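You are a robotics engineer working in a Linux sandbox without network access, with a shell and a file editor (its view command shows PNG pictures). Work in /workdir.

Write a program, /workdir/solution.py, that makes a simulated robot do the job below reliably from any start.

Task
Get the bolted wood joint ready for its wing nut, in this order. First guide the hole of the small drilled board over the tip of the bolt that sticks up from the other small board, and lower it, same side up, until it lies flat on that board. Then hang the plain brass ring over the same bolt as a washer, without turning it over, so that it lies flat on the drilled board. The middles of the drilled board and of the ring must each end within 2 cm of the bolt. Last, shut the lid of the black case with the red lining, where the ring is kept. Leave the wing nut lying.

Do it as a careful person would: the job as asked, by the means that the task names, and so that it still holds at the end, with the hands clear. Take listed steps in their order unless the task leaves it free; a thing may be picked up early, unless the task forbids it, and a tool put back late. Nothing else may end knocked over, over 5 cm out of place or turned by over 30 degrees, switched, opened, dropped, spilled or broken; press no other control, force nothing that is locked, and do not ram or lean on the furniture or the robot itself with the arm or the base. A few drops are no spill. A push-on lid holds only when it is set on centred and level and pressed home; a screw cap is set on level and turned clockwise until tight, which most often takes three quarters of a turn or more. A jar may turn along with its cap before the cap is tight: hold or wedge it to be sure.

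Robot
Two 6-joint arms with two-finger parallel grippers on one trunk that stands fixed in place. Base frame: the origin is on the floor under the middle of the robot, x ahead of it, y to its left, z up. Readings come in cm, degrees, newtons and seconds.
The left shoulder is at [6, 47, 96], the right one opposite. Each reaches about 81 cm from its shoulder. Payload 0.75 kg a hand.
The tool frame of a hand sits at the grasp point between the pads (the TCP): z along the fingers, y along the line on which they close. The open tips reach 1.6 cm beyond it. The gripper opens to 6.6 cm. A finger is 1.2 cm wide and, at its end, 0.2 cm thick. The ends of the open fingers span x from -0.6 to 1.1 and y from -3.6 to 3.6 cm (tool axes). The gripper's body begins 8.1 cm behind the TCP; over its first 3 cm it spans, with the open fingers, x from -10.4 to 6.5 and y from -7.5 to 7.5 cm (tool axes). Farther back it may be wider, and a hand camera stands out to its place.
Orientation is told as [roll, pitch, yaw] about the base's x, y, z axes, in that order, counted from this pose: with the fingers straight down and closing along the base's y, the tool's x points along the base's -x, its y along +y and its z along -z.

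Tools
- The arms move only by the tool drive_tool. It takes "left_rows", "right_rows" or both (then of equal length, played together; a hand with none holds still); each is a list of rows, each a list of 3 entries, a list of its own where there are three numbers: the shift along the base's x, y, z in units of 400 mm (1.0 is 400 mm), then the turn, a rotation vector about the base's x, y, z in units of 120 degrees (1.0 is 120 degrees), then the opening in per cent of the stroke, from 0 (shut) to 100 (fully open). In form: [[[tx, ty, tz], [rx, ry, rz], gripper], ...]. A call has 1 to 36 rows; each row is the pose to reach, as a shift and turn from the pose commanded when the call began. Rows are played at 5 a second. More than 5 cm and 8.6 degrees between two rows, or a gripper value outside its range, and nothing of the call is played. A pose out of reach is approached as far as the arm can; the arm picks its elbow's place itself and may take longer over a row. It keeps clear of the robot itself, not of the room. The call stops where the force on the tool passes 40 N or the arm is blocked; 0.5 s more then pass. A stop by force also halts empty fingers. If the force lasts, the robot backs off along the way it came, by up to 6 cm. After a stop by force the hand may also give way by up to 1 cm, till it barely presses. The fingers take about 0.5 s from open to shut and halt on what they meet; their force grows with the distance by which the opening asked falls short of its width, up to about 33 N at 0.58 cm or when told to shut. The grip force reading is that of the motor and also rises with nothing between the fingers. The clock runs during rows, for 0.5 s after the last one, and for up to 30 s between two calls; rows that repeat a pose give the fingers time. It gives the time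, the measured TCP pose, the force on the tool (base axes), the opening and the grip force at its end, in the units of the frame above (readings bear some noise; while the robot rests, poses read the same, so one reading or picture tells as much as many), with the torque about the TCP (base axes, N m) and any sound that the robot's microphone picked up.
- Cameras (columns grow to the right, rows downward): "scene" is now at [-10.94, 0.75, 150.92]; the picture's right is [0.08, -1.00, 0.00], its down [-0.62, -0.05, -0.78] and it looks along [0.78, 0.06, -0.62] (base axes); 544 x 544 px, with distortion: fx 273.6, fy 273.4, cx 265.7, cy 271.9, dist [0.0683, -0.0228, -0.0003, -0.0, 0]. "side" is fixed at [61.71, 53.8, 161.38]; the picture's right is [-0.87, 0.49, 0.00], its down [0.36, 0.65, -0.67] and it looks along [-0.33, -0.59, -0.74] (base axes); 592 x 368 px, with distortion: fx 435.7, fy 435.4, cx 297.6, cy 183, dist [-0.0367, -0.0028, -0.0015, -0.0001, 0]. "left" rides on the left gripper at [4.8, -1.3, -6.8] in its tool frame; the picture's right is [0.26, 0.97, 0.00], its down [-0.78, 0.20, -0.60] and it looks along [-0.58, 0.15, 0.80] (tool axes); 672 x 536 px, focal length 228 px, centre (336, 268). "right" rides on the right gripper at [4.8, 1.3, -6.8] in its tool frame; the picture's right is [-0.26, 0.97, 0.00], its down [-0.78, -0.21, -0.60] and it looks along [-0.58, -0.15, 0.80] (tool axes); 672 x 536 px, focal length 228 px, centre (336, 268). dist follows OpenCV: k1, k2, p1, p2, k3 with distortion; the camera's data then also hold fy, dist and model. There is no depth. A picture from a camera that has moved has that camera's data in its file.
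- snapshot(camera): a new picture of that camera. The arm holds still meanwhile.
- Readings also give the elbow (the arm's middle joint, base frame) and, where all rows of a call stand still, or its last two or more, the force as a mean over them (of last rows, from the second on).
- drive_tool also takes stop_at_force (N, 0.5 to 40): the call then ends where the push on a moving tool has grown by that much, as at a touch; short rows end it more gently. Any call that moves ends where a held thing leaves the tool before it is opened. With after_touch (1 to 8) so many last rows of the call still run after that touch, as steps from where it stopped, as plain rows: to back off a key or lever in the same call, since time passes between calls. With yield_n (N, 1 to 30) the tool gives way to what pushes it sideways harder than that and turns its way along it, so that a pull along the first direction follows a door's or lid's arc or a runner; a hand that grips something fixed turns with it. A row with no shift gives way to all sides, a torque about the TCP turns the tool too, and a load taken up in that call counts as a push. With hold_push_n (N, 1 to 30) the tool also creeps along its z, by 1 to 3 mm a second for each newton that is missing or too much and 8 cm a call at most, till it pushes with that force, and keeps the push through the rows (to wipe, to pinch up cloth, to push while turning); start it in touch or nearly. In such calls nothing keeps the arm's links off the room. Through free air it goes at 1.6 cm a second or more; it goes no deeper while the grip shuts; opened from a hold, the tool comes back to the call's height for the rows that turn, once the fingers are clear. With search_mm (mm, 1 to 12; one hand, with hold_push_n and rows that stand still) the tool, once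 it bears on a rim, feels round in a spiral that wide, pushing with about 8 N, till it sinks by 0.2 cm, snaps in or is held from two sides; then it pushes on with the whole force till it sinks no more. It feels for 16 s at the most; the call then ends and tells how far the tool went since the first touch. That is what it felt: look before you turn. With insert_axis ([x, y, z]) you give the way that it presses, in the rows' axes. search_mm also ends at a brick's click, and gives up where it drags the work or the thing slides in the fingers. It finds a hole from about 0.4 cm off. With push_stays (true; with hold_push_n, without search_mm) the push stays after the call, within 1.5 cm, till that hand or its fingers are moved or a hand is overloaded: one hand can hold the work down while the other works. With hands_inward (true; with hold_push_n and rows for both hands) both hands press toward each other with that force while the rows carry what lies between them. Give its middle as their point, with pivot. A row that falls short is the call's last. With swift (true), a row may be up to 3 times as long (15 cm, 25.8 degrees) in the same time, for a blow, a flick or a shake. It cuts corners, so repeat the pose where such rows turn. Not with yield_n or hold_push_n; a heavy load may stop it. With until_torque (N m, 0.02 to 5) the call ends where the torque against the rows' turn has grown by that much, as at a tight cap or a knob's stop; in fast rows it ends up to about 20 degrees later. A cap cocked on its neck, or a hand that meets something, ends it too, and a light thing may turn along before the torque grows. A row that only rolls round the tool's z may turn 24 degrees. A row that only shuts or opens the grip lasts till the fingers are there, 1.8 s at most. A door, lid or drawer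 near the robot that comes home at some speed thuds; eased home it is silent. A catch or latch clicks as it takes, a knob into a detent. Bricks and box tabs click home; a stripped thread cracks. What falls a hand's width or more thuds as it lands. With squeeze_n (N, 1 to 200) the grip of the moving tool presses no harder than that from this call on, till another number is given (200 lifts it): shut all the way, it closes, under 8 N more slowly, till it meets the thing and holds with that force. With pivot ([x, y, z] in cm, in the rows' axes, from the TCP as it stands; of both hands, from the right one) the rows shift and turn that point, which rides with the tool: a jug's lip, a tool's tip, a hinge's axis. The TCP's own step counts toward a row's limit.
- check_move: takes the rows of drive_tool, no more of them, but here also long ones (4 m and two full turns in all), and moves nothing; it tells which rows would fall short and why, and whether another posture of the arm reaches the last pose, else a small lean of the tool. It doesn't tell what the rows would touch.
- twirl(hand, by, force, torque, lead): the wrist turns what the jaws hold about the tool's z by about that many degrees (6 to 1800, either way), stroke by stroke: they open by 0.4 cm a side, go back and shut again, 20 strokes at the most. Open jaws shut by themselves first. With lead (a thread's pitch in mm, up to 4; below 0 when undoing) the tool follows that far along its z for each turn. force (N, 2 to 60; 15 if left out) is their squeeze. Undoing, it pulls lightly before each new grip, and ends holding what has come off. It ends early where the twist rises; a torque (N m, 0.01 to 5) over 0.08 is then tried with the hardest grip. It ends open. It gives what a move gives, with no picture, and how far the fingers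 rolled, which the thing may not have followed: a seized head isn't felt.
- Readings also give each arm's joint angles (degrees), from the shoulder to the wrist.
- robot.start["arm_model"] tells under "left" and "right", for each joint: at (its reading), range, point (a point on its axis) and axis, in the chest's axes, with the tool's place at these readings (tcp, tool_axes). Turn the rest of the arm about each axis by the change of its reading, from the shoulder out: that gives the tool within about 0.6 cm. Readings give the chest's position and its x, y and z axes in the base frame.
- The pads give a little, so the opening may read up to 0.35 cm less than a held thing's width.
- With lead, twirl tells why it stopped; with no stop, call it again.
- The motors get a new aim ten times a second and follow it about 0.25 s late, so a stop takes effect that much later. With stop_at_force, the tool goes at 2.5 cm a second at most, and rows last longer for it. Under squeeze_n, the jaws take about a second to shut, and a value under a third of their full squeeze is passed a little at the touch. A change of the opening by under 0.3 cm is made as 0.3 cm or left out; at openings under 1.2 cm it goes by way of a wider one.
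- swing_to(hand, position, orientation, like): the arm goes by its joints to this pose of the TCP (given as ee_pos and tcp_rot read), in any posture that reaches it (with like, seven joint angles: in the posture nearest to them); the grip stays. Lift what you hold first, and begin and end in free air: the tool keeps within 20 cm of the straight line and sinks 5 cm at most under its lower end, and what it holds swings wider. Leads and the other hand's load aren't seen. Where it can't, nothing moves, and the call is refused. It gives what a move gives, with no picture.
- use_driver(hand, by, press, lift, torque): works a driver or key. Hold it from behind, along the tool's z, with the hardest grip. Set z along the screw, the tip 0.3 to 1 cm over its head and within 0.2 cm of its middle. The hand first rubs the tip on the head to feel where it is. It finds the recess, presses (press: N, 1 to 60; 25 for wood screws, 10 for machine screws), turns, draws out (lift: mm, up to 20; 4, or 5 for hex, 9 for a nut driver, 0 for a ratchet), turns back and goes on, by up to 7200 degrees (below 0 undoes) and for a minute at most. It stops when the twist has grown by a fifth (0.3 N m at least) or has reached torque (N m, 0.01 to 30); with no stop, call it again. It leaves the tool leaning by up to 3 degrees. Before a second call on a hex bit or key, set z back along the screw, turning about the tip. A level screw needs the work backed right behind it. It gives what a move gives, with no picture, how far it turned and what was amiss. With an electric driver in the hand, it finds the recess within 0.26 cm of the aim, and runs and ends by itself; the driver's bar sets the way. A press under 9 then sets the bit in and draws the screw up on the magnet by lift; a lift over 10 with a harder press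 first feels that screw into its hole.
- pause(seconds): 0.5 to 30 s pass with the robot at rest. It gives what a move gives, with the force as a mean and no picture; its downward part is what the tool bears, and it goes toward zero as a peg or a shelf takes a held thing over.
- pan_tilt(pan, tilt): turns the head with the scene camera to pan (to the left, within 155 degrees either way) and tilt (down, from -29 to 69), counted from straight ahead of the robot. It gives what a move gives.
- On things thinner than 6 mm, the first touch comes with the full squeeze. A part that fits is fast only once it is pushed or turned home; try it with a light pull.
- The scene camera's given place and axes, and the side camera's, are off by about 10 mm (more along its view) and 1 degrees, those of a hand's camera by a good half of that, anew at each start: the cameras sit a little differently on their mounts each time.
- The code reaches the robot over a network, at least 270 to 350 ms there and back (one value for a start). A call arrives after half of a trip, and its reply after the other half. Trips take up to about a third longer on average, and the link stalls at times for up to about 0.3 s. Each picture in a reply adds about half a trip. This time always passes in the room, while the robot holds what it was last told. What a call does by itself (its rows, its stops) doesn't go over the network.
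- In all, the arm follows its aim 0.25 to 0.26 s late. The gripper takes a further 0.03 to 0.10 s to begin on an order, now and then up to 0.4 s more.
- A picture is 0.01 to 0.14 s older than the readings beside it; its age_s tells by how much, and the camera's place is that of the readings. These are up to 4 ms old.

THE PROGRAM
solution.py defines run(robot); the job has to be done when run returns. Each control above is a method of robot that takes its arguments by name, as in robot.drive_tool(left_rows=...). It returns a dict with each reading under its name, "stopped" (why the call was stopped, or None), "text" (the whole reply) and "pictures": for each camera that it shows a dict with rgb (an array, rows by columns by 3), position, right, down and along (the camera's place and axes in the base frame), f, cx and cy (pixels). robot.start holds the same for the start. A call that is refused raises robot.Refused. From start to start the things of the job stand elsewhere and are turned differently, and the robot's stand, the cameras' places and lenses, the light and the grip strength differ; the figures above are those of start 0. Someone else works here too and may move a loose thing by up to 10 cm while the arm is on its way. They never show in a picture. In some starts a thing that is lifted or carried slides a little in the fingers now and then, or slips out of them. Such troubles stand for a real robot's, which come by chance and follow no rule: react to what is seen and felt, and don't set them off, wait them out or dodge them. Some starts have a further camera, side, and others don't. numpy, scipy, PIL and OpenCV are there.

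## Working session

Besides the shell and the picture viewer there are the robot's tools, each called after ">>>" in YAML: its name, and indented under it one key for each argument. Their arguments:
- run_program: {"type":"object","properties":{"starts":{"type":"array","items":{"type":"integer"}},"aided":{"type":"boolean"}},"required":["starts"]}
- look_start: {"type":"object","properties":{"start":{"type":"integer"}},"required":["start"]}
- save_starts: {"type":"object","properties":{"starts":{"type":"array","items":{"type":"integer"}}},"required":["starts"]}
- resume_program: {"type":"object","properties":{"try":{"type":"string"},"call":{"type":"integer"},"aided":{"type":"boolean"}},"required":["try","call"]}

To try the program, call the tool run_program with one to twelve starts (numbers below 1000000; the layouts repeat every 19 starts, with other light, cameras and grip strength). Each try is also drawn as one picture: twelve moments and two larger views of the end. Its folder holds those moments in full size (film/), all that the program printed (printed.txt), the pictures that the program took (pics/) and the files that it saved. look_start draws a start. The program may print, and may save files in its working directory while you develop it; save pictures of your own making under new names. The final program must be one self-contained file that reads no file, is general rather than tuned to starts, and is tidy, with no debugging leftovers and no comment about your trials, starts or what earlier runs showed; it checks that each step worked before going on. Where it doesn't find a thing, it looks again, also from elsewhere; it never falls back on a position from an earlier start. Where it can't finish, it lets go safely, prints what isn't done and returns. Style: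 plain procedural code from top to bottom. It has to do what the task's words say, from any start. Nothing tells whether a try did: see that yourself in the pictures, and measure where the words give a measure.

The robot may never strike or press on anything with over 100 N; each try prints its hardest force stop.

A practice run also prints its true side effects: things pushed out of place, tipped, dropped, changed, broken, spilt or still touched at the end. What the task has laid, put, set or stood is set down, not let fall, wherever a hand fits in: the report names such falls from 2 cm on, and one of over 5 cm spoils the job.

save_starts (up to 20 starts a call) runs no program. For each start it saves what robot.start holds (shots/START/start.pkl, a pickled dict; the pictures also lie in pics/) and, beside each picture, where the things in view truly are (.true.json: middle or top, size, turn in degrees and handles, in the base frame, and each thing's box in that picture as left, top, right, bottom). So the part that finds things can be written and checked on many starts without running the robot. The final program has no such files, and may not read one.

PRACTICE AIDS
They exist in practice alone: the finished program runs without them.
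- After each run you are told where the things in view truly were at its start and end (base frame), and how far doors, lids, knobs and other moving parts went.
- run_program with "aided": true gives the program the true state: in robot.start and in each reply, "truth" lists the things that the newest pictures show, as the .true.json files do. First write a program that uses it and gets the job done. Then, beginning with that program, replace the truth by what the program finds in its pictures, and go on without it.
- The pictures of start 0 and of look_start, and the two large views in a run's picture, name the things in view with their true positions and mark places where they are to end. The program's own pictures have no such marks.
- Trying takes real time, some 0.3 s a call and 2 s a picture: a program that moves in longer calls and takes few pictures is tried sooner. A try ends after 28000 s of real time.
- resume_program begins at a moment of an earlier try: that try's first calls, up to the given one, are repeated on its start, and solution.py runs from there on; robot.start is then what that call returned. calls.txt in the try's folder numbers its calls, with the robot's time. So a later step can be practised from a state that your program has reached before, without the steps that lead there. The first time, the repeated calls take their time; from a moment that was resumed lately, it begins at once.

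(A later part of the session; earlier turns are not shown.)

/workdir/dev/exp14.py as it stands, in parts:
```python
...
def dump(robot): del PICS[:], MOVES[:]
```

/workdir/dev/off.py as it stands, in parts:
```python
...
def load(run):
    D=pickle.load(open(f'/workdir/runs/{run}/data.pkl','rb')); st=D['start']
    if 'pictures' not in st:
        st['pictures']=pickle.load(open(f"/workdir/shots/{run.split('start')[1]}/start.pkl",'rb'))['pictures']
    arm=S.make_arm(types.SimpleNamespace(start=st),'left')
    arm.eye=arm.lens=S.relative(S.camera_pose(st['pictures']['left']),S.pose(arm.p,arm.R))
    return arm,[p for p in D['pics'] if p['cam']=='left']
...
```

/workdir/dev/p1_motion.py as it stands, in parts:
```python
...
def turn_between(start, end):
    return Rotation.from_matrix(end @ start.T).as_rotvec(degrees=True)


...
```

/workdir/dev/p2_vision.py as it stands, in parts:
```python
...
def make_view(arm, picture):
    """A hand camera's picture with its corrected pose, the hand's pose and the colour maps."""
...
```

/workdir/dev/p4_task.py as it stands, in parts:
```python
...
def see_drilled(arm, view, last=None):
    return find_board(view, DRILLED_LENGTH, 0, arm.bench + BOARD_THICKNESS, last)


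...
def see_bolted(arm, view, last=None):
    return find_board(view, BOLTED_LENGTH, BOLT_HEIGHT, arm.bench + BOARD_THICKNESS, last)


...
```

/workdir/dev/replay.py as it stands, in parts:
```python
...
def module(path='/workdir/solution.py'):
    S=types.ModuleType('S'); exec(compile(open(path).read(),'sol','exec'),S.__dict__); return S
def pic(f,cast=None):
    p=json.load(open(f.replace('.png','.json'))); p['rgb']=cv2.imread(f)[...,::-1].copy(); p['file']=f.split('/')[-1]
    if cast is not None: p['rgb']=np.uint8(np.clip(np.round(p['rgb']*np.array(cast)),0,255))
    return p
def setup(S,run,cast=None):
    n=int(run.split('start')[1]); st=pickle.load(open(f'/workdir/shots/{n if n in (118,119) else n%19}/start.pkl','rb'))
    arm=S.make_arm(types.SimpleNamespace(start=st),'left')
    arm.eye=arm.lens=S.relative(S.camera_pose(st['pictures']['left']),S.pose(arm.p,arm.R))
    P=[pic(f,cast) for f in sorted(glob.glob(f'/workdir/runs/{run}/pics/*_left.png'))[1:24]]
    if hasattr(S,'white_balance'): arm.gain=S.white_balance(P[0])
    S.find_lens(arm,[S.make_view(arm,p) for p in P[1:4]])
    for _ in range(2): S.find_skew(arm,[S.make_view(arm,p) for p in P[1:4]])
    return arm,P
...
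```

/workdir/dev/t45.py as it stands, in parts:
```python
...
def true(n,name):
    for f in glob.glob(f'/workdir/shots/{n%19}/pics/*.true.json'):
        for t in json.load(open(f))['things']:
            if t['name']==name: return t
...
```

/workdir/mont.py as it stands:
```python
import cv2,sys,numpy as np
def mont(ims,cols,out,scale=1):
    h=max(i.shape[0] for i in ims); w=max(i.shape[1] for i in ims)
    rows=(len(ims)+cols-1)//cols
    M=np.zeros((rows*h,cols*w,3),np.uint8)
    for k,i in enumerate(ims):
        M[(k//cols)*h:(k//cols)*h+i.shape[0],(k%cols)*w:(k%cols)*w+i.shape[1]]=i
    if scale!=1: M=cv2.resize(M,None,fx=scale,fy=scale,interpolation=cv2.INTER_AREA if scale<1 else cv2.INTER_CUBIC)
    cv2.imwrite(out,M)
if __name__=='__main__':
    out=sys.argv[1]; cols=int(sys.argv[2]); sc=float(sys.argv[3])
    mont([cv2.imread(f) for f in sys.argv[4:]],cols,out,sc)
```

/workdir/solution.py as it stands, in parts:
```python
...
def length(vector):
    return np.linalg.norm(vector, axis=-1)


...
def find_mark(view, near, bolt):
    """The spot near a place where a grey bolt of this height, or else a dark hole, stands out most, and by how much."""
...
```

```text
truly, at the end (base frame, cm): drilled board middle [50.0, 4.4, 82.8], turned -107.0 degrees; board with bolt middle [49.9, 4.5, 83.1], turned -50.0 degrees; brass ring middle [49.1, 4.0, 84.2], turned -72.0 degrees; red-lined case lid middle [47.2, -19.8, 86.2], turned to -0.0 degrees (shut 0.0, open 104.0); buffing pad middle [43.1, -15.3, 82.9], turned -90.0 degrees; cleaner spray trigger middle [46.7, -35.1, 102.6], turned to -0.0 degrees (shut 0.0, open 22.0); red-lined case middle [47.2, -19.8, 82.5], turned -93.0 degrees; coiled black cable middle [49.0, -23.4, 81.6]; cleaner spray bottle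 middle [44.3, -37.8, 93.5], turned -132.0 degrees; weed control spray trigger middle [55.9, -34.5, 102.6], turned to -0.0 degrees (shut 0.0, open 22.0); weed control spray bottle middle [53.5, -37.2, 93.5], turned -132.0 degrees; small screwdriver middle [57.7, 26.2, 82.0], turned -2.0 degrees; wing nut middle [62.0, 8.0, 81.0], turned -90.0 degrees; pliers handle middle [53.7, 28.6, 80.4], turned to 0.0 degrees (shut 0.0, open 30.0); pliers middle [53.5, 30.5, 80.4], turned -12.0 degrees; bent chrome tube middle [62.7, 25.3, 81.1], turned -106.0 degrees
truly, parts that move: red-lined case lid turns from 0 (shut) to 104 (open) degrees: 104 at the start, -0 to 104 on the way, -0 at the end; cleaner spray trigger turns from 0 (shut) to 22 (open) degrees: -0 at the start, -0 to -0 on the way, -0 at the end; weed control spray trigger turns from 0 (shut) to 22 (open) degrees: -0 at the start, -0 to -0 on the way, -0 at the end; pliers handle turns from 0 (shut) to 30 (open) degrees: 0 at the start, 0 to 0 on the way, 0 at the end; oilstone box lid turns from 0 (shut) to 108 (open) degrees: 108 at the start, 108 to 108 on the way, 108 at the end; parts organiser lid turns from 0 (shut) to 92 (open) degrees: -0 at the start, -0 to -0 on the way, -0 at the end; smoked plastic case lid turns from 0 (shut) to 100 (open) degrees: -0 at the start, -0 to -0 on the way, -0 at the end; clear storage box lid turns from 0 (shut) to 100 (open) degrees: -0 at the start, -0 to -0 on the way, -0 at the end

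start 154: the program ran to its end; ended at 235 s after 132 calls; force stops 0; side effects: none; picture: runs/052_start154/film.png
truly, at the start (base frame, cm): drilled board middle [42.2, 16.3, 80.9], turned -90.0 degrees; board with bolt middle [39.2, 4.8, 83.1], turned 30.0 degrees; brass ring middle [37.9, -15.3, 85.4], turned -90.0 degrees; red-lined case lid middle [52.7, -20.4, 92.2], turned to 104.0 degrees (shut 0.0, open 104.0); cleaner spray trigger middle [41.7, -35.1, 102.6], turned to -0.0 degrees (shut 0.0, open 22.0); weed control spray trigger middle [50.9, -34.5, 102.6], turned to -0.0 degrees (shut 0.0, open 22.0); cleaner spray bottle middle [39.3, -37.8, 93.5], turned -132.0 degrees; weed control spray bottle middle [48.5, -37.2, 93.5], turned -132.0 degrees; buffing pad middle [37.9, -15.3, 82.9], turned -90.0 degrees; coiled black cable middle [43.8, -23.4, 81.6]; red-lined case middle [42.0, -19.8, 82.5], turned -93.0 degrees; glue bottle cap middle [30.8, -53.3, 91.1], turned -150.0 degrees; glue bottle middle [30.8, -53.3, 86.2], turned -150.0 degrees; smoked plastic case lid middle [69.9, -17.1, 104.3], turned to -0.0 degrees (shut 0.0, open 100.0); smoked plastic case middle [70.0, -17.1, 101.0], turned -90.0 degrees; putty tin middle [41.3, -58.5, 90.8], turned -150.0 degrees
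truly, at the end (base frame, cm): drilled board middle [39.3, 5.2, 82.8], turned -114.0 degrees; board with bolt middle [39.2, 5.3, 83.1], turned 30.0 degrees; brass ring middle [39.4, 5.1, 84.2], turned -74.0 degrees; red-lined case lid middle [42.1, -19.7, 86.2], turned to -0.0 degrees (shut 0.0, open 104.0); buffing pad middle [38.1, -15.2, 82.9], turned -90.0 degrees; cleaner spray trigger middle [41.7, -35.1, 102.6], turned to -0.0 degrees (shut 0.0, open 22.0); red-lined case middle [42.2, -19.7, 82.5], turned -93.0 degrees; coiled black cable middle [43.9, -23.3, 81.6]; weed control spray trigger middle [50.9, -34.5, 102.6], turned to -0.0 degrees (shut 0.0, open 22.0); cleaner spray bottle middle [39.3, -37.8, 93.5], turned -132.0 degrees; weed control spray bottle middle [48.5, -37.2, 93.5], turned -132.0 degrees; small screwdriver middle [52.7, 26.2, 82.0], turned -2.0 degrees; wing nut middle [57.0, 8.0, 81.0], turned -90.0 degrees; pliers handle middle [48.7, 28.6, 80.4], turned to 0.0 degrees (shut 0.0, open 30.0); pliers middle [48.5, 30.5, 80.4], turned -12.0 degrees; smoked plastic case middle [70.0, -17.1, 101.0], turned -90.0 degrees
truly, parts that move: red-lined case lid turns from 0 (shut) to 104 (open) degrees: 104 at the start, -0 to 104 on the way, -0 at the end; cleaner spray trigger turns from 0 (shut) to 22 (open) degrees: -0 at the start, -0 to -0 on the way, -0 at the end; weed control spray trigger turns from 0 (shut) to 22 (open) degrees: -0 at the start, -0 to -0 on the way, -0 at the end; smoked plastic case lid turns from 0 (shut) to 100 (open) degrees: -0 at the start, -0 to -0 on the way, -0 at the end; pliers handle turns from 0 (shut) to 30 (open) degrees: 0 at the start, 0 to 0 on the way, 0 at the end; hand drill crank turns from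 0 (shut) to 360 (open) degrees: 0 at the start, 0 to 0 on the way, 0 at the end; parts organiser lid turns from 0 (shut) to 92 (open) degrees: -0 at the start, -0 to -0 on the way, -0 at the end; clear storage box lid turns from 0 (shut) to 100 (open) degrees: -0 at the start, -0 to -0 on the way, -0 at the end
mount_board: the bolt was lost from sight
check_board: the drilled board is not on the bolt

start 155: the program ran to its end; ended at 170 s after 96 calls; force stops 0; side effects: none; picture: runs/052_start155/film.png
truly, at the start (base frame, cm): drilled board middle [37.3, 19.0, 80.9], turned -90.0 degrees; board with bolt middle [39.6, 4.6, 83.1], turned -95.0 degrees; brass ring middle [37.9, -15.3, 85.4], turned -90.0 degrees; red-lined case lid middle [52.7, -20.4, 92.2], turned to 104.0 degrees (shut 0.0, open 104.0); cleaner spray trigger middle [41.7, -35.1, 102.6], turned to -0.0 degrees (shut 0.0, open 22.0); weed control spray trigger middle [50.9, -34.5, 102.6], turned to -0.0 degrees (shut 0.0, open 22.0); buffing pad middle [37.9, -15.3, 82.9], turned -90.0 degrees; cleaner spray bottle middle [39.3, -37.8, 93.5], turned -132.0 degrees; red-lined case middle [42.0, -19.8, 82.5], turned -93.0 degrees; coiled black cable middle [43.8, -23.4, 81.6]; weed control spray bottle middle [48.5, -37.2, 93.5], turned -132.0 degrees; smoked plastic case lid middle [69.9, -17.2, 104.3], turned to -0.0 degrees (shut 0.0, open 100.0); small screwdriver middle [52.7, 26.2, 82.0], turned -2.0 degrees; glue bottle cap middle [30.8, -53.3, 91.1], turned -150.0 degrees; smoked plastic case middle [70.0, -17.2, 101.0], turned -90.0 degrees; wing nut middle [57.0, 8.0, 81.0], turned -90.0 degrees
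truly, at the end (base frame, cm): drilled board middle [39.5, 4.8, 82.8], turned -116.0 degrees; board with bolt middle [39.4, 4.8, 83.1], turned -95.0 degrees; brass ring middle [39.5, 4.8, 84.2], turned -74.0 degrees; red-lined case lid middle [41.9, -19.9, 86.2], turned to -0.0 degrees (shut 0.0, open 104.0); buffing pad middle [37.9, -15.4, 82.9], turned -90.0 degrees; cleaner spray trigger middle [41.7, -35.1, 102.6], turned to -0.0 degrees (shut 0.0, open 22.0); red-lined case middle [42.0, -19.9, 82.5], turned -93.0 degrees; coiled black cable middle [43.8, -23.5, 81.6]; cleaner spray bottle middle [39.3, -37.8, 93.5], turned -132.0 degrees; weed control spray bottle middle [48.5, -37.2, 93.5], turned -132.0 degrees; small screwdriver middle [52.7, 26.2, 82.0], turned -2.0 degrees; wing nut middle [57.0, 8.0, 81.0], turned -90.0 degrees; pliers handle middle [48.7, 28.6, 80.4], turned to 0.0 degrees (shut 0.0, open 30.0); pliers middle [48.5, 30.5, 80.4], turned -12.0 degrees; smoked plastic case middle [70.0, -17.2, 101.0], turned -90.0 degrees; smoked plastic case lid middle [69.9, -17.2, 104.3], turned to -0.0 degrees (shut 0.0, open 100.0)
truly, parts that move: red-lined case lid turns from 0 (shut) to 104 (open) degrees: 104 at the start, -0 to 104 on the way, -0 at the end; cleaner spray trigger turns from 0 (shut) to 22 (open) degrees: -0 at the start, -0 to -0 on the way, -0 at the end; weed control spray trigger turns from 0 (shut) to 22 (open) degrees: -0 at the start, -0 to -0 on the way, -0 at the end; smoked plastic case lid turns from 0 (shut) to 100 (open) degrees: -0 at the start, -0 to -0 on the way, -0 at the end; pliers handle turns from 0 (shut) to 30 (open) degrees: 0 at the start, 0 to 0 on the way, 0 at the end; parts organiser lid turns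 from 0 (shut) to 92 (open) degrees: -0 at the start, -0 to -0 on the way, -0 at the end; clear storage box lid turns from 0 (shut) to 100 (open) degrees: -0 at the start, -0 to -0 on the way, -0 at the end

start 156: the program ran to its end; ended at 179 s after 100 calls; force stops 0; side effects: none; picture: runs/052_start156/film.png
truly, at the start (base frame, cm): drilled board middle [41.4, 21.0, 80.9], turned -90.0 degrees; board with bolt middle [39.1, 6.2, 83.1], turned -84.0 degrees; brass ring middle [37.9, -15.3, 85.4], turned -90.0 degrees; red-lined case lid middle [52.7, -20.4, 92.2], turned to 104.0 degrees (shut 0.0, open 104.0); cleaner spray trigger middle [41.7, -35.1, 102.6], turned to -0.0 degrees (shut 0.0, open 22.0); weed control spray trigger middle [50.9, -34.5, 102.6], turned to -0.0 degrees (shut 0.0, open 22.0); buffing pad middle [37.9, -15.3, 82.9], turned -90.0 degrees; cleaner spray bottle middle [39.3, -37.8, 93.5], turned -132.0 degrees; red-lined case middle [42.0, -19.8, 82.5], turned -93.0 degrees; coiled black cable middle [43.8, -23.4, 81.6]; weed control spray bottle middle [48.5, -37.2, 93.5], turned -132.0 degrees; smoked plastic case lid middle [69.9, -17.1, 104.3], turned to -0.0 degrees (shut 0.0, open 100.0); glue bottle cap middle [30.8, -53.3, 91.1], turned -150.0 degrees; smoked plastic case middle [70.0, -17.1, 101.0], turned -90.0 degrees; wing nut middle [57.0, 8.0, 81.0], turned -90.0 degrees; small screwdriver middle [52.7, 26.2, 82.0], turned -2.0 degrees
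truly, at the end (base frame, cm): drilled board middle [39.3, 6.3, 82.8], turned -113.0 degrees; board with bolt middle [39.2, 6.3, 83.1], turned -85.0 degrees; brass ring middle [39.4, 6.2, 84.2], turned -72.0 degrees; red-lined case lid middle [41.9, -19.9, 86.2], turned to -0.0 degrees (shut 0.0, open 104.0); buffing pad middle [37.9, -15.4, 82.9], turned -89.0 degrees; cleaner spray trigger middle [41.7, -35.1, 102.6], turned to -0.0 degrees (shut 0.0, open 22.0); red-lined case middle [41.9, -19.9, 82.5], turned -92.0 degrees; coiled black cable middle [43.7, -23.5, 81.6]; cleaner spray bottle middle [39.3, -37.8, 93.5], turned -132.0 degrees; weed control spray bottle middle [48.5, -37.2, 93.5], turned -132.0 degrees; small screwdriver middle [52.7, 26.2, 82.0], turned -2.0 degrees; wing nut middle [57.0, 8.0, 81.0], turned -90.0 degrees; pliers handle middle [48.7, 28.6, 80.4], turned to 0.0 degrees (shut 0.0, open 30.0); pliers middle [48.5, 30.5, 80.4], turned -12.0 degrees; bent chrome tube middle [57.6, 25.3, 81.1], turned -106.0 degrees; smoked plastic case middle [70.0, -17.1, 101.0], turned -90.0 degrees
truly, parts that move: red-lined case lid turns from 0 (shut) to 104 (open) degrees: 104 at the start, -0 to 104 on the way, -0 at the end; cleaner spray trigger turns from 0 (shut) to 22 (open) degrees: -0 at the start, -0 to -0 on the way, -0 at the end; weed control spray trigger turns from 0 (shut) to 22 (open) degrees: -0 at the start, -0 to -0 on the way, -0 at the end; smoked plastic case lid turns from 0 (shut) to 100 (open) degrees: -0 at the start, -0 to -0 on the way, -0 at the end; pliers handle turns from 0 (shut) to 30 (open) degrees: 0 at the start, 0 to 0 on the way, 0 at the end; oilstone box lid turns from 0 (shut) to 108 (open) degrees: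 108 at the start, 108 to 108 on the way, 108 at the end; hand drill crank turns from 0 (shut) to 360 (open) degrees: 0 at the start, 0 to 0 on the way, 0 at the end; hand drill chuck turns from 0 (shut) to 360 (open) degrees: 0 at the start, 0 to 0 on the way, 0 at the end

start 157: the program ran to its end; ended at 180 s after 104 calls; force stops 0; side effects: none; picture: runs/052_start157/film.png
truly, at the start (base frame, cm): drilled board middle [35.3, 15.3, 80.9], turned -90.0 degrees; board with bolt middle [34.0, -1.9, 83.1], turned 5.0 degrees; brass ring middle [32.9, -15.3, 85.4], turned -90.0 degrees; red-lined case lid middle [47.7, -20.4, 92.2], turned to 104.0 degrees (shut 0.0, open 104.0); cleaner spray trigger middle [36.7, -35.1, 102.6], turned to -0.0 degrees (shut 0.0, open 22.0); weed control spray trigger middle [45.9, -34.5, 102.6], turned to -0.0 degrees (shut 0.0, open 22.0); cleaner spray bottle middle [34.3, -37.8, 93.5], turned -132.0 degrees; weed control spray bottle middle [43.5, -37.2, 93.5], turned -132.0 degrees; glue bottle cap middle [26.4, -53.1, 91.1], turned -153.0 degrees; buffing pad middle [32.9, -15.3, 82.9], turned -90.0 degrees; coiled black cable middle [38.8, -23.4, 81.6]; red-lined case middle [37.0, -19.8, 82.5], turned -93.0 degrees; wing nut middle [52.0, 8.0, 81.0], turned -90.0 degrees; smoked plastic case lid middle [64.9, -17.2, 104.3], turned to -0.0 degrees (shut 0.0, open 100.0); steel rod middle [40.5, -61.2, 97.2], turned 1.0 degrees; small screwdriver middle [47.7, 26.2, 82.0], turned -2.0 degrees
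truly, at the end (base frame, cm): drilled board middle [34.0, -1.7, 82.8], turned -104.0 degrees; board with bolt middle [34.0, -1.8, 83.1], turned 5.0 degrees; brass ring middle [34.0, -1.8, 84.2], turned -79.0 degrees; red-lined case lid middle [36.8, -19.9, 86.2], turned to -0.0 degrees (shut 0.0, open 104.0); cleaner spray trigger middle [36.7, -35.1, 102.6], turned to -0.0 degrees (shut 0.0, open 22.0); buffing pad middle [32.7, -15.5, 82.9], turned -89.0 degrees; red-lined case middle [36.9, -19.9, 82.5], turned -92.0 degrees; coiled black cable middle [38.7, -23.5, 81.6]; weed control spray trigger middle [45.9, -34.5, 102.6], turned to -0.0 degrees (shut 0.0, open 22.0); cleaner spray bottle middle [34.3, -37.8, 93.5], turned -132.0 degrees; weed control spray bottle middle [43.5, -37.2, 93.5], turned -132.0 degrees; small screwdriver middle [47.7, 26.2, 82.0], turned -2.0 degrees; wing nut middle [52.0, 8.0, 81.0], turned -90.0 degrees; pliers handle middle [43.7, 28.6, 80.4], turned to 0.0 degrees (shut 0.0, open 30.0); pliers middle [43.5, 30.5, 80.4], turned -12.0 degrees; smoked plastic case middle [65.0, -17.2, 101.0], turned -90.0 degrees
truly, parts that move: red-lined case lid turns from 0 (shut) to 104 (open) degrees: 104 at the start, -0 to 104 on the way, -0 at the end; cleaner spray trigger turns from 0 (shut) to 22 (open) degrees: -0 at the start, -0 to -0 on the way, -0 at the end; weed control spray trigger turns from 0 (shut) to 22 (open) degrees: -0 at the start, -0 to -0 on the way, -0 at the end; smoked plastic case lid turns from 0 (shut) to 100 (open) degrees: -0 at the start, -0 to -0 on the way, -0 at the end; pliers handle turns from 0 (shut) to 30 (open) degrees: 0 at the start, 0 to 0 on the way, 0 at the end; oilstone box lid turns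 from 0 (shut) to 108 (open) degrees: 108 at the start, 108 to 108 on the way, 108 at the end; parts organiser lid turns from 0 (shut) to 92 (open) degrees: -0 at the start, -0 to -0 on the way, -0 at the end; clear storage box lid turns from 0 (shut) to 100 (open) degrees: -0 at the start, -0 to -0 on the way, -0 at the end

start 158: the program ran to its end; ended at 176 s after 102 calls; force stops 0; side effects: none; picture: runs/052_start158/film.png
truly, at the start (base frame, cm): drilled board middle [39.9, 20.4, 80.9], turned -90.0 degrees; board with bolt middle [44.6, 5.7, 83.1], turned -80.0 degrees; brass ring middle [37.9, -15.3, 85.4], turned -90.0 degrees; red-lined case lid middle [52.7, -20.4, 92.2], turned to 104.0 degrees (shut 0.0, open 104.0); cleaner spray trigger middle [41.7, -35.1, 102.6], turned to -0.0 degrees (shut 0.0, open 22.0); weed control spray trigger middle [50.9, -34.5, 102.6], turned to -0.0 degrees (shut 0.0, open 22.0); cleaner spray bottle middle [39.3, -37.8, 93.5], turned -132.0 degrees; weed control spray bottle middle [48.5, -37.2, 93.5], turned -132.0 degrees; buffing pad middle [37.9, -15.3, 82.9], turned -90.0 degrees; coiled black cable middle [43.8, -23.4, 81.6]; red-lined case middle [42.0, -19.8, 82.5], turned -93.0 degrees; glue bottle cap middle [30.8, -53.3, 91.1], turned -150.0 degrees; glue bottle middle [30.8, -53.3, 86.2], turned -150.0 degrees; smoked plastic case lid middle [69.9, -17.1, 104.3], turned to -0.0 degrees (shut 0.0, open 100.0); putty tin middle [41.3, -58.5, 90.8], turned -150.0 degrees; smoked plastic case middle [70.0, -17.1, 101.0], turned -90.0 degrees
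truly, at the end (base frame, cm): drilled board middle [44.5, 5.9, 82.8], turned -111.0 degrees; board with bolt middle [44.5, 5.9, 83.1], turned -80.0 degrees; brass ring middle [44.5, 5.9, 84.2], turned -69.0 degrees; red-lined case lid middle [42.1, -19.8, 86.2], turned to -0.0 degrees (shut 0.0, open 104.0); buffing pad middle [37.9, -15.4, 82.9], turned -89.0 degrees; cleaner spray trigger middle [41.7, -35.1, 102.6], turned to -0.0 degrees (shut 0.0, open 22.0); red-lined case middle [42.1, -19.8, 82.5], turned -92.0 degrees; coiled black cable middle [43.9, -23.5, 81.6]; weed control spray trigger middle [50.9, -34.5, 102.6], turned to -0.0 degrees (shut 0.0, open 22.0); cleaner spray bottle middle [39.3, -37.8, 93.5], turned -132.0 degrees; weed control spray bottle middle [48.5, -37.2, 93.5], turned -132.0 degrees; small screwdriver middle [52.7, 26.2, 82.0], turned -2.0 degrees; wing nut middle [57.0, 8.0, 81.0], turned -90.0 degrees; pliers handle middle [48.7, 28.6, 80.4], turned to 0.0 degrees (shut 0.0, open 30.0); pliers middle [48.5, 30.5, 80.4], turned -12.0 degrees; bent chrome tube middle [57.6, 25.3, 81.1], turned -106.0 degrees
truly, parts that move: red-lined case lid turns from 0 (shut) to 104 (open) degrees: 104 at the start, -0 to 104 on the way, -0 at the end; cleaner spray trigger turns from 0 (shut) to 22 (open) degrees: -0 at the start, -0 to -0 on the way, -0 at the end; weed control spray trigger turns from 0 (shut) to 22 (open) degrees: -0 at the start, -0 to -0 on the way, -0 at the end; smoked plastic case lid turns from 0 (shut) to 100 (open) degrees: -0 at the start, -0 to -0 on the way, -0 at the end; pliers handle turns from 0 (shut) to 30 (open) degrees: 0 at the start, 0 to 0 on the way, 0 at the end; oilstone box lid turns from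 0 (shut) to 108 (open) degrees: 108 at the start, 108 to 108 on the way, 108 at the end; parts organiser lid turns from 0 (shut) to 92 (open) degrees: -0 at the start, -0 to -0 on the way, -0 at the end; clear storage box lid turns from 0 (shut) to 100 (open) degrees: -0 at the start, -0 to -0 on the way, -0 at the end

start 159: the program ran to its end; ended at 191 s after 114 calls; force stops 0; side effects: none; picture: runs/052_start159/film.png
truly, at the start (base frame, cm): drilled board middle [39.6, 23.1, 80.9], turned -90.0 degrees; board with bolt middle [44.6, 13.0, 83.1], turned -173.0 degrees; brass ring middle [37.9, -10.3, 85.4], turned -90.0 degrees; red-lined case lid middle [52.7, -15.4, 92.2], turned to 104.0 degrees (shut 0.0, open 104.0); cleaner spray trigger middle [41.7, -30.1, 102.6], turned to -0.0 degrees (shut 0.0, open 22.0); weed control spray trigger middle [50.9, -29.5, 102.6], turned to -0.0 degrees (shut 0.0, open 22.0); cleaner spray bottle middle [39.3, -32.8, 93.5], turned -132.0 degrees; buffing pad middle [37.9, -10.3, 82.9], turned -90.0 degrees; weed control spray bottle middle [48.5, -32.2, 93.5], turned -132.0 degrees; red-lined case middle [42.0, -14.8, 82.5], turned -93.0 degrees; coiled black cable middle [43.8, -18.4, 81.6]; glue bottle cap middle [30.8, -48.3, 91.1], turned -150.0 degrees; glue bottle middle [30.8, -48.3, 86.2], turned -150.0 degrees; smoked plastic case lid middle [69.9, -12.2, 104.3], turned to -0.0 degrees (shut 0.0, open 100.0); putty tin middle [41.3, -53.5, 90.8], turned -150.0 degrees; wing nut middle [57.0, 13.0, 81.0], turned -90.0 degrees
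truly, at the end (base frame, cm): drilled board middle [44.5, 13.0, 82.8], turned -105.0 degrees; board with bolt middle [44.4, 13.0, 83.1], turned -173.0 degrees; brass ring middle [44.5, 12.9, 84.2], turned -66.0 degrees; red-lined case lid middle [42.7, -15.2, 86.2], turned to -0.0 degrees (shut 0.0, open 104.0); buffing pad middle [38.5, -10.6, 82.9], turned -90.0 degrees; cleaner spray trigger middle [41.7, -30.1, 102.6], turned to -0.0 degrees (shut 0.0, open 22.0); red-lined case middle [42.8, -15.2, 82.5], turned -92.0 degrees; coiled black cable middle [44.7, -18.8, 81.6]; cleaner spray bottle middle [39.3, -32.8, 93.5], turned -132.0 degrees; weed control spray trigger middle [50.9, -29.5, 102.6], turned to -0.0 degrees (shut 0.0, open 22.0); weed control spray bottle middle [48.5, -32.2, 93.5], turned -132.0 degrees; small screwdriver middle [52.7, 31.2, 82.0], turned -2.0 degrees; 40 mm bolt middle [59.7, -6.8, 80.9], turned -75.0 degrees; wing nut middle [57.0, 13.0, 81.0], turned -90.0 degrees; pliers handle middle [48.7, 33.6, 80.4], turned to 0.0 degrees (shut 0.0, open 30.0); pliers middle [48.5, 35.5, 80.4], turned -12.0 degrees
truly, parts that move: red-lined case lid turns from 0 (shut) to 104 (open) degrees: 104 at the start, -0 to 104 on the way, -0 at the end; cleaner spray trigger turns from 0 (shut) to 22 (open) degrees: -0 at the start, -0 to -0 on the way, -0 at the end; weed control spray trigger turns from 0 (shut) to 22 (open) degrees: -0 at the start, -0 to -0 on the way, -0 at the end; smoked plastic case lid turns from 0 (shut) to 100 (open) degrees: -0 at the start, -0 to -0 on the way, -0 at the end; pliers handle turns from 0 (shut) to 30 (open) degrees: 0 at the start, 0 to 0 on the way, 0 at the end; parts organiser lid turns from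 0 (shut) to 92 (open) degrees: -0 at the start, -0 to -0 on the way, -0 at the end; clear storage box lid turns from 0 (shut) to 100 (open) degrees: -0 at the start, -0 to -0 on the way, -0 at the end

start 160: the program ran to its end; ended at 177 s after 104 calls; force stops 0; side effects: none; picture: runs/052_start160/film.png
truly, at the start (base frame, cm): drilled board middle [43.4, 14.2, 80.9], turned -90.0 degrees; board with bolt middle [47.1, 2.7, 83.1], turned 162.0 degrees; brass ring middle [42.9, -10.3, 85.4], turned -90.0 degrees; red-lined case lid middle [57.7, -15.4, 92.2], turned to 104.0 degrees (shut 0.0, open 104.0); cleaner spray trigger middle [46.7, -30.1, 102.6], turned to -0.0 degrees (shut 0.0, open 22.0); weed control spray trigger middle [55.9, -29.5, 102.6], turned to -0.0 degrees (shut 0.0, open 22.0); cleaner spray bottle middle [44.3, -32.8, 93.5], turned -132.0 degrees; buffing pad middle [42.9, -10.3, 82.9], turned -90.0 degrees; glue bottle cap middle [35.8, -48.3, 91.1], turned -150.0 degrees; weed control spray bottle middle [53.5, -32.2, 93.5], turned -132.0 degrees; red-lined case middle [47.0, -14.8, 82.5], turned -93.0 degrees; coiled black cable middle [48.8, -18.4, 81.6]; glue bottle middle [35.8, -48.3, 86.2], turned -150.0 degrees; putty tin middle [46.3, -53.5, 90.8], turned -150.0 degrees
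truly, at the end (base frame, cm): drilled board middle [47.0, 2.9, 82.8], turned -104.0 degrees; board with bolt middle [47.0, 2.9, 83.1], turned 162.0 degrees; brass ring middle [47.3, 2.9, 84.2], turned -75.0 degrees; red-lined case lid middle [47.1, -14.7, 86.2], turned to -0.0 degrees (shut 0.0, open 104.0); buffing pad middle [43.1, -10.2, 82.9], turned -90.0 degrees; cleaner spray trigger middle [46.7, -30.1, 102.6], turned to -0.0 degrees (shut 0.0, open 22.0); red-lined case middle [47.2, -14.7, 82.5], turned -93.0 degrees; coiled black cable middle [48.9, -18.3, 81.6]; cleaner spray bottle middle [44.3, -32.8, 93.5], turned -132.0 degrees; weed control spray bottle middle [53.5, -32.2, 93.5], turned -132.0 degrees; small screwdriver middle [57.7, 31.2, 82.0], turned -2.0 degrees; wing nut middle [62.0, 13.0, 81.0], turned -90.0 degrees; pliers handle middle [53.7, 33.6, 80.4], turned to 0.0 degrees (shut 0.0, open 30.0); pliers middle [53.5, 35.5, 80.4], turned -12.0 degrees; bent chrome tube middle [62.7, 30.3, 81.1], turned -106.0 degrees; smoked plastic case middle [75.0, -12.2, 101.0], turned -90.0 degrees
truly, parts that move: red-lined case lid turns from 0 (shut) to 104 (open) degrees: 104 at the start, -0 to 104 on the way, -0 at the end; cleaner spray trigger turns from 0 (shut) to 22 (open) degrees: -0 at the start, -0 to -0 on the way, -0 at the end; weed control spray trigger turns from 0 (shut) to 22 (open) degrees: -0 at the start, -0 to -0 on the way, -0 at the end; pliers handle turns from 0 (shut) to 30 (open) degrees: 0 at the start, 0 to 0 on the way, 0 at the end; parts organiser lid turns from 0 (shut) to 92 (open) degrees: -0 at the start, -0 to -0 on the way, -0 at the end; smoked plastic case lid turns from 0 (shut) to 100 (open) degrees: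 -0 at the start, -0 to -0 on the way, -0 at the end; clear storage box lid turns from 0 (shut) to 100 (open) degrees: -0 at the start, -0 to -0 on the way, -0 at the end

start 161: the program ran to its end; ended at 180 s after 107 calls; force stops 0; side effects: none; picture: runs/052_start161/film.png
truly, at the start (base frame, cm): drilled board middle [55.5, 15.3, 80.9], turned -90.0 degrees; board with bolt middle [46.2, 0.6, 83.1], turned 58.0 degrees; brass ring middle [42.9, -15.3, 85.4], turned -90.0 degrees; red-lined case lid middle [57.7, -20.4, 92.2], turned to 104.0 degrees (shut 0.0, open 104.0); cleaner spray trigger middle [46.7, -35.1, 102.6], turned to -0.0 degrees (shut 0.0, open 22.0); weed control spray trigger middle [55.9, -34.5, 102.6], turned to -0.0 degrees (shut 0.0, open 22.0); cleaner spray bottle middle [44.3, -37.8, 93.5], turned -132.0 degrees; buffing pad middle [42.9, -15.3, 82.9], turned -90.0 degrees; hand drill crank middle [48.6, 59.2, 84.9], turned to 0.0 degrees (shut 0.0, open 360.0); hand drill middle [48.1, 50.6, 81.8], turned 100.0 degrees; red-lined case middle [47.0, -19.8, 82.5], turned -93.0 degrees; weed control spray bottle middle [53.5, -37.2, 93.5], turned -132.0 degrees; glue bottle cap middle [35.8, -53.3, 91.1], turned -150.0 degrees; hand drill chuck middle [45.8, 63.5, 81.7], turned to 0.0 degrees (shut 0.0, open 360.0); coiled black cable middle [48.8, -23.4, 81.6]; glue bottle middle [35.8, -53.3, 86.2], turned -150.0 degrees
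truly, at the end (base frame, cm): drilled board middle [46.1, 1.1, 82.8], turned -112.0 degrees; board with bolt middle [46.1, 1.1, 83.1], turned 59.0 degrees; brass ring middle [46.2, 0.9, 84.2], turned -76.0 degrees; red-lined case lid middle [47.0, -20.1, 86.2], turned to -0.0 degrees (shut 0.0, open 104.0); buffing pad middle [43.0, -15.5, 82.9], turned -90.0 degrees; cleaner spray trigger middle [46.7, -35.1, 102.6], turned to -0.0 degrees (shut 0.0, open 22.0); red-lined case middle [47.1, -20.1, 82.5], turned -93.0 degrees; coiled black cable middle [48.8, -23.7, 81.6]; cleaner spray bottle middle [44.3, -37.8, 93.5], turned -132.0 degrees; weed control spray trigger middle [55.9, -34.5, 102.6], turned to -0.0 degrees (shut 0.0, open 22.0); weed control spray bottle middle [53.5, -37.2, 93.5], turned -132.0 degrees; small screwdriver middle [57.7, 26.2, 82.0], turned -2.0 degrees; wing nut middle [62.0, 8.0, 81.0], turned -90.0 degrees; pliers handle middle [53.7, 28.6, 80.4], turned to 0.0 degrees (shut 0.0, open 30.0); pliers middle [53.5, 30.5, 80.4], turned -12.0 degrees; bent chrome tube middle [62.7, 25.3, 81.1], turned -106.0 degrees
truly, parts that move: red-lined case lid turns from 0 (shut) to 104 (open) degrees: 104 at the start, -0 to 104 on the way, -0 at the end; cleaner spray trigger turns from 0 (shut) to 22 (open) degrees: -0 at the start, -0 to -0 on the way, -0 at the end; weed control spray trigger turns from 0 (shut) to 22 (open) degrees: -0 at the start, -0 to -0 on the way, -0 at the end; hand drill crank turns from 0 (shut) to 360 (open) degrees: 0 at the start, 0 to 0 on the way, 0 at the end; hand drill chuck turns from 0 (shut) to 360 (open) degrees: 0 at the start, 0 to 0 on the way, 0 at the end; pliers handle turns from 0 (shut) to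 30 (open) degrees: 0 at the start, 0 to 0 on the way, 0 at the end; oilstone box lid turns from 0 (shut) to 108 (open) degrees: 108 at the start, 108 to 108 on the way, 108 at the end; parts organiser lid turns from 0 (shut) to 92 (open) degrees: -0 at the start, -0 to -0 on the way, -0 at the end
```

```bash
cd /workdir/dev && python - <<'E'
from replay import *
S=module()
run='052_start154'
arm,P=setup(S,run)
print(arm.bench,arm.lens.at,S.turn_between(np.eye(3),arm.skew),arm.gain)
P=[pic(f) for f in sorted(glob.glob(f'/workdir/runs/{run}/pics/*_left.png'))[1:28]]
tiles=[]
for p in P[1:25]:
    v=S.make_view(arm,p); a,b=S.see_drilled(arm,v),S.see_bolted(arm,v)
    print(p['file'],v.hand.at,a and a.at,b and b.at)
    im=cv2.resize(p['rgb'][...,::-1],(336,268)); cv2.putText(im,p['file'][:3],(3,15),0,0.5,(255,255,255),1); tiles.append(im)
tiles=tiles[:20]
cv2.imwrite('/tmp/m154.png',np.vstack([np.hstack(tiles[i:i+5]) for i in range(0,20,5)]))
E
```

```text
80.32961939140958 [ 4.27 -1.05 -5.6 ] [-1.69 -0.99  2.3 ] [1.   1.04 1.01]
009_left.png [38.17 14.23 99.76] [42.49 16.52 81.78] [39.25  5.28 81.74]
011_left.png [44.18 16.01 99.57] [42.41 16.51 81.67] [39.24  5.2  81.98]
015_left.png [42.19 20.   99.62] [42.43 16.56 81.75] None
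018_left.png [41.4  16.66 92.7 ] [42.46 16.47 81.71] None
020_left.png [41.44 16.55 86.67] [42.49 16.43 81.75] [41.56 16.44 81.51]
023_left.png [41.65 16.63 83.92] [42.49 16.41 81.75] None
025_left.png [41.47 16.33 81.77] [42.46 16.39 81.71] [42.46 16.4  81.67]
028_left.png [41.47 16.3  81.76] None None
033_left.png [38.18 29.84 89.46] None None
035_left.png [38.36 29.79 90.41] None None
038_left.png [33.54 29.54 92.42] None None
042_left.png [31.45 12.16 97.43] None None
044_left.png [36.41 21.98 97.51] None None
048_left.png [36.33 18.14 90.39] None None
057_left.png [41.53 16.18 93.82] [42.33 16.49 81.73] None
059_left.png [41.54 16.15 93.86] [42.33 16.49 81.72] None
064_left.png [31.22 15.95 99.39] [42.31 16.49 81.96] None
068_left.png [41.54 16.39 92.67] [42.29 16.45 81.72] None
070_left.png [41.43 16.43 87.1 ] [42.37 16.44 81.72] [41.46 16.44 81.42]
072_left.png [41.33 16.54 83.85] [42.33 16.41 81.72] None
075_left.png [41.37 16.42 81.7 ] [42.31 16.36 81.72] [42.43 16.37 81.69]
077_left.png [41.42 16.37 81.65] None None
081_left.png [36.62 18.12 90.46] None None
083_left.png [36.3  18.18 89.55] None [39.44  4.91 81.8 ]
```

View /tmp/m154.png

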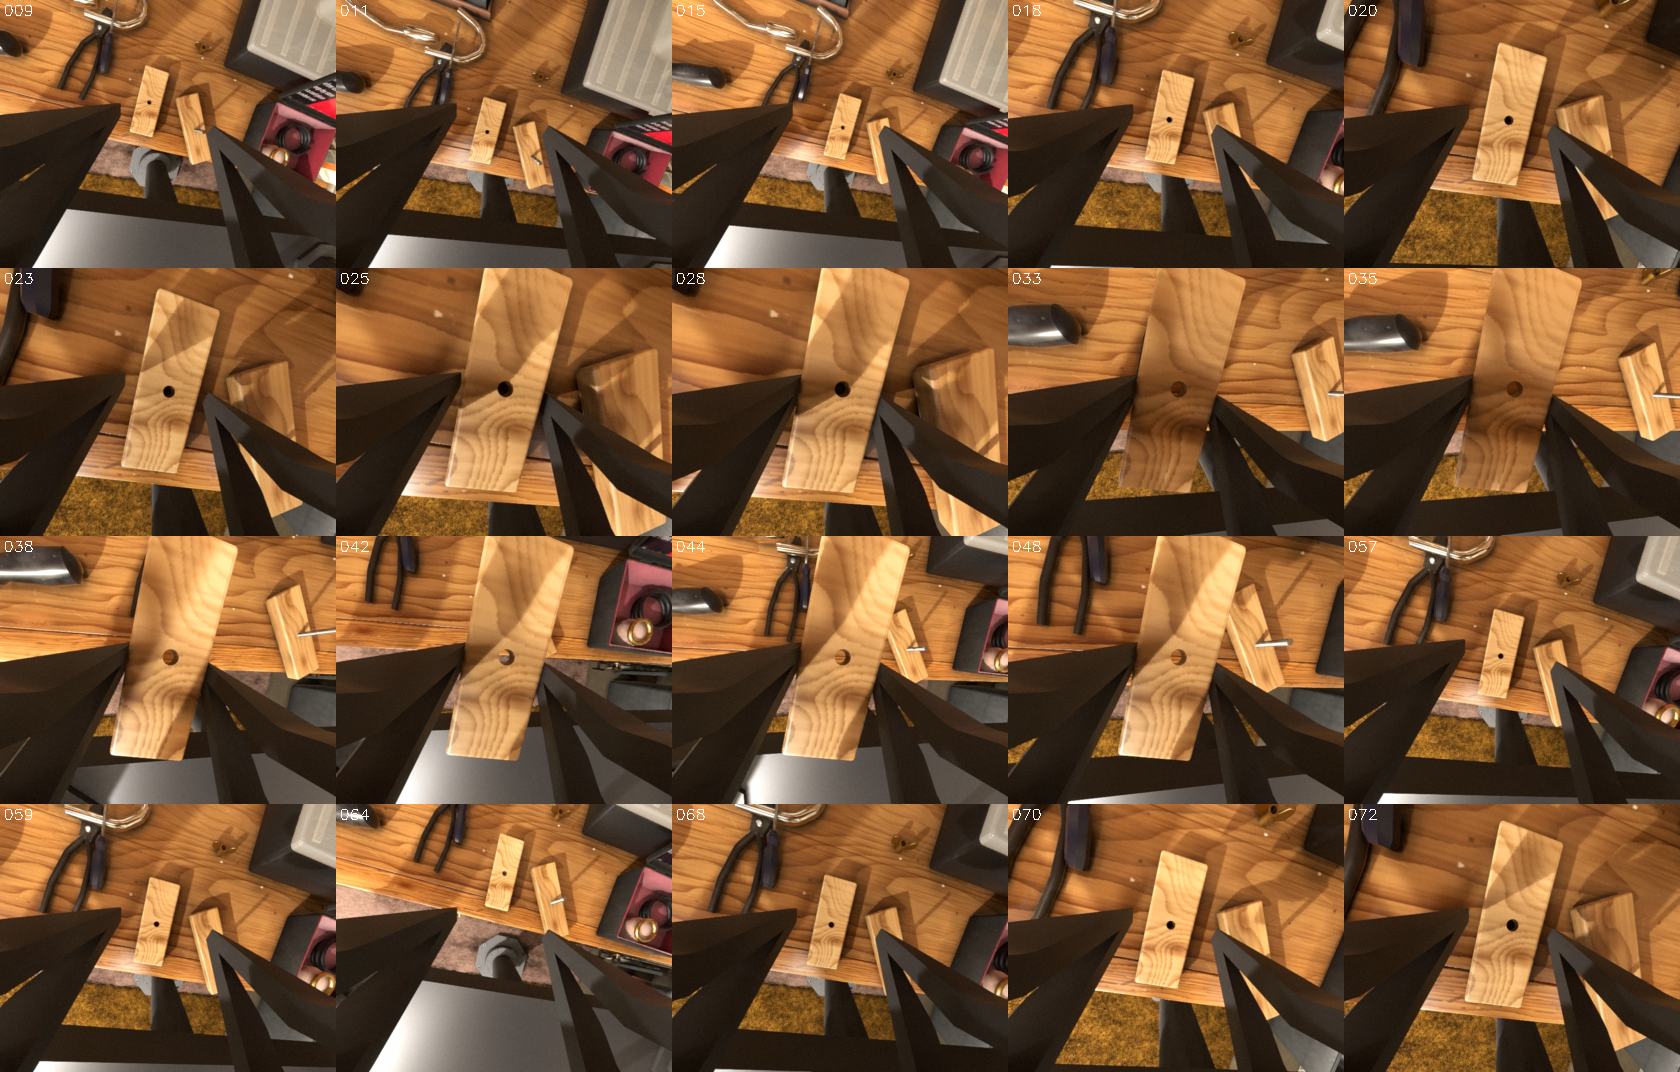

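```bash
cd /workdir/dev && nproc && cat > t54.py <<'E'
from replay import *
import multiprocessing as mp, re
cv2.setNumThreads(1)
path=sys.argv[1] if len(sys.argv)>1 else '/workdir/solution.py'
def one(run):
    S=module(path)
    try: arm,P=setup(S,run)
    except Exception as e: return []
    n=int(run.split('start')[1]); T={}
    for f in glob.glob(f'/workdir/shots/{n%19}/pics/*.true.json'):
        for t in json.load(open(f))['things']: T[t['name']]=np.array(t['centre'])
    out=[]
    for k,p in enumerate(P[1:7]):
        if k==3: arm.opening=6.0
        v=S.make_view(arm,p); b=S.see_bolted(arm,v)
        if b is None: out.append((run,p['file'],k,'none')); continue
        d=S.length((b.at-T['board with bolt'])[:2]); e=S.length((b.at-T['drilled board'])[:2])
        cb=S.find_mark(v,b.mark,S.BOLT_HEIGHT)[1]; hp,ch=S.find_mark(v,b.mark,0)
        out.append((run,p['file'],k,'true' if d<2.5 else 'drilled' if e<3 else 'other',round(float(cb),3),round(float(ch),2),round(float(S.length(hp-b.mark)),2),np.round(b.match,2).tolist(),np.round(b.shown,2).tolist(),round(float(b.at[2]-arm.bench-1.9),2)))
    return out
if __name__=='__main__':
    runs=[r.split('/')[-1] for r in sorted(glob.glob('/workdir/runs/0*')) if r.split('/')[-1][:3] in ('028','032','033','039','047','048','052')]
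    with mp.Pool() as pool: R=sum(pool.map(one,runs),[])
    pickle.dump(R,open('t54.pkl','wb'))
    import collections
    print(len(runs),collections.Counter((r[2]<3,r[3]) for r in R))
    t=np.array([r[4:7] for r in R if r[3]=='true']); print('true bolt contrast',np.percentile(t[:,0],[0,1,5,50]),'hole contrast',np.percentile(t[:,1],[50,95,99,100]))
    for r in R:
        if r[3] in('drilled','other'): print(r)
E
OMP_NUM_THREADS=1 OPENBLAS_NUM_THREADS=1 timeout 570 python t54.py
```

```text
2
84 Counter({(False, 'none'): 148, (True, 'true'): 137, (True, 'none'): 114, (False, 'true'): 78, (False, 'drilled'): 21, (False, 'other'): 5, (True, 'drilled'): 1})
true bolt contrast [0.06 0.07 0.09 0.25] hole contrast [0.45 0.7  0.79 0.87]
('028_start58', '021_left.png', 4, 'drilled', 0.054, 2.39, 0.99, [0.92, 0.83, 0.5, 1.0], [1.0, 1.0, 1.0, 1.0], -0.39)
('028_start58', '023_left.png', 5, 'drilled', 0.098, 2.25, 0.64, [0.92, 0.92, 0.4, 1.0], [1.0, 1.0, 0.83, 1.0], -0.55)
('028_start73', '019_left.png', 4, 'other', 0.29, 0.46, 1.17, [1.0, 1.0, 1.0, 0.0], [0.83, 0.92, 1.0, 0.0], -0.19)
('028_start75', '021_left.png', 4, 'other', 0.072, 1.8, 1.1, [0.86, 0.92, 0.83, 1.0], [0.58, 1.0, 1.0, 1.0], 0.33)
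('028_start77', '022_left.png', 5, 'drilled', 0.075, 2.3, 1.08, [0.92, 0.92, 0.5, 1.0], [1.0, 1.0, 1.0, 1.0], -0.4)
('032_start80', '018_left.png', 3, 'drilled', 0.08, 2.51, 0.85, [0.92, 0.92, 1.0, 0.5], [1.0, 1.0, 1.0, 1.0], -0.23)
('032_start80', '020_left.png', 4, 'drilled', 0.077, 2.37, 0.78, [0.92, 0.92, 0.5, 1.0], [1.0, 1.0, 1.0, 1.0], -0.45)
('032_start80', '022_left.png', 5, 'drilled', 0.072, 2.28, 0.78, [0.92, 0.42, 0.6, 1.0], [1.0, 1.0, 0.83, 1.0], -0.14)
('032_start82', '021_left.png', 4, 'drilled', 0.058, 2.53, 1.13, [0.92, 0.92, 0.67, 1.0], [1.0, 1.0, 1.0, 1.0], -0.47)
('032_start89', '022_left.png', 5, 'drilled', 0.069, 2.21, 0.86, [0.33, 0.92, 1.0, 1.0], [1.0, 1.0, 1.0, 1.0], -0.61)
('033_start97', '021_left.png', 4, 'drilled', 0.049, 2.39, 1.08, [0.92, 0.92, 0.83, 1.0], [1.0, 1.0, 1.0, 1.0], -0.69)
('039_start115', '020_left.png', 4, 'drilled', 0.077, 2.17, 0.76, [0.92, 0.92, 1.0, 1.0], [1.0, 1.0, 1.0, 1.0], -0.58)
('039_start116', '022_left.png', 5, 'drilled', 0.07, 2.37, 0.99, [0.33, 0.92, 1.0, 1.0], [1.0, 1.0, 1.0, 1.0], -0.67)
('039_start123', '022_left.png', 4, 'other', 0.097, 1.92, 0.81, [0.83, 0.0, 1.0, 1.0], [1.0, 0.5, 1.0, 1.0], -0.13)
('047_start128', '020_left.png', 4, 'drilled', 0.056, 2.06, 0.98, [0.92, 0.92, 1.0, 0.83], [1.0, 1.0, 1.0, 1.0], -0.41)
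('047_start128', '023_left.png', 5, 'drilled', 0.06, 1.97, 1.0, [0.92, 0.92, 1.0, 0.67], [1.0, 1.0, 1.0, 1.0], -0.55)
('047_start130', '019_left.png', 4, 'other', 0.304, 0.39, 1.12, [1.0, 0.91, 1.0, 0.0], [0.83, 0.92, 1.0, 0.0], 0.13)
('047_start135', '019_left.png', 3, 'drilled', 0.086, 2.6, 0.86, [0.92, 0.92, 1.0, 0.67], [1.0, 1.0, 1.0, 1.0], -0.34)
('047_start135', '021_left.png', 4, 'drilled', 0.067, 2.43, 1.08, [0.92, 0.92, 1.0, 0.67], [1.0, 1.0, 1.0, 1.0], -0.59)
('047_start135', '023_left.png', 5, 'drilled', 0.072, 2.41, 0.85, [0.92, 1.0, 1.0, 0.5], [1.0, 1.0, 1.0, 1.0], -0.64)
('047_start137', '018_left.png', 3, 'drilled', 0.067, 2.24, 0.81, [0.92, 0.92, 1.0, 0.5], [1.0, 1.0, 1.0, 1.0], -0.4)
('048_start132', '021_left.png', 4, 'other', 0.064, 1.3, 1.71, [0.92, 0.91, 0.83, 0.0], [1.0, 0.92, 1.0, 0.17], -0.03)
('048_start143', '023_left.png', 5, 'drilled', 0.074, 2.36, 0.92, [0.92, 0.92, 1.0, 0.67], [1.0, 1.0, 1.0, 1.0], -0.32)
('048_start146', '022_left.png', 5, 'drilled', 0.077, 2.24, 0.92, [0.42, 0.75, 1.0, 1.0], [1.0, 1.0, 1.0, 1.0], -0.52)
('052_start154', '020_left.png', 4, 'drilled', 0.055, 2.28, 1.08, [0.92, 0.92, 1.0, 1.0], [1.0, 1.0, 1.0, 1.0], -0.72)
('052_start155', '023_left.png', 5, 'drilled', 0.102, 2.27, 1.0, [0.92, 0.92, 0.5, 1.0], [1.0, 1.0, 1.0, 1.0], -0.39)
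('052_start156', '015_left.png', 2, 'drilled', 0.073, 2.24, 1.03, [1.0, 0.92, 1.0, 0.67], [1.0, 1.0, 1.0, 1.0], -0.92)
```

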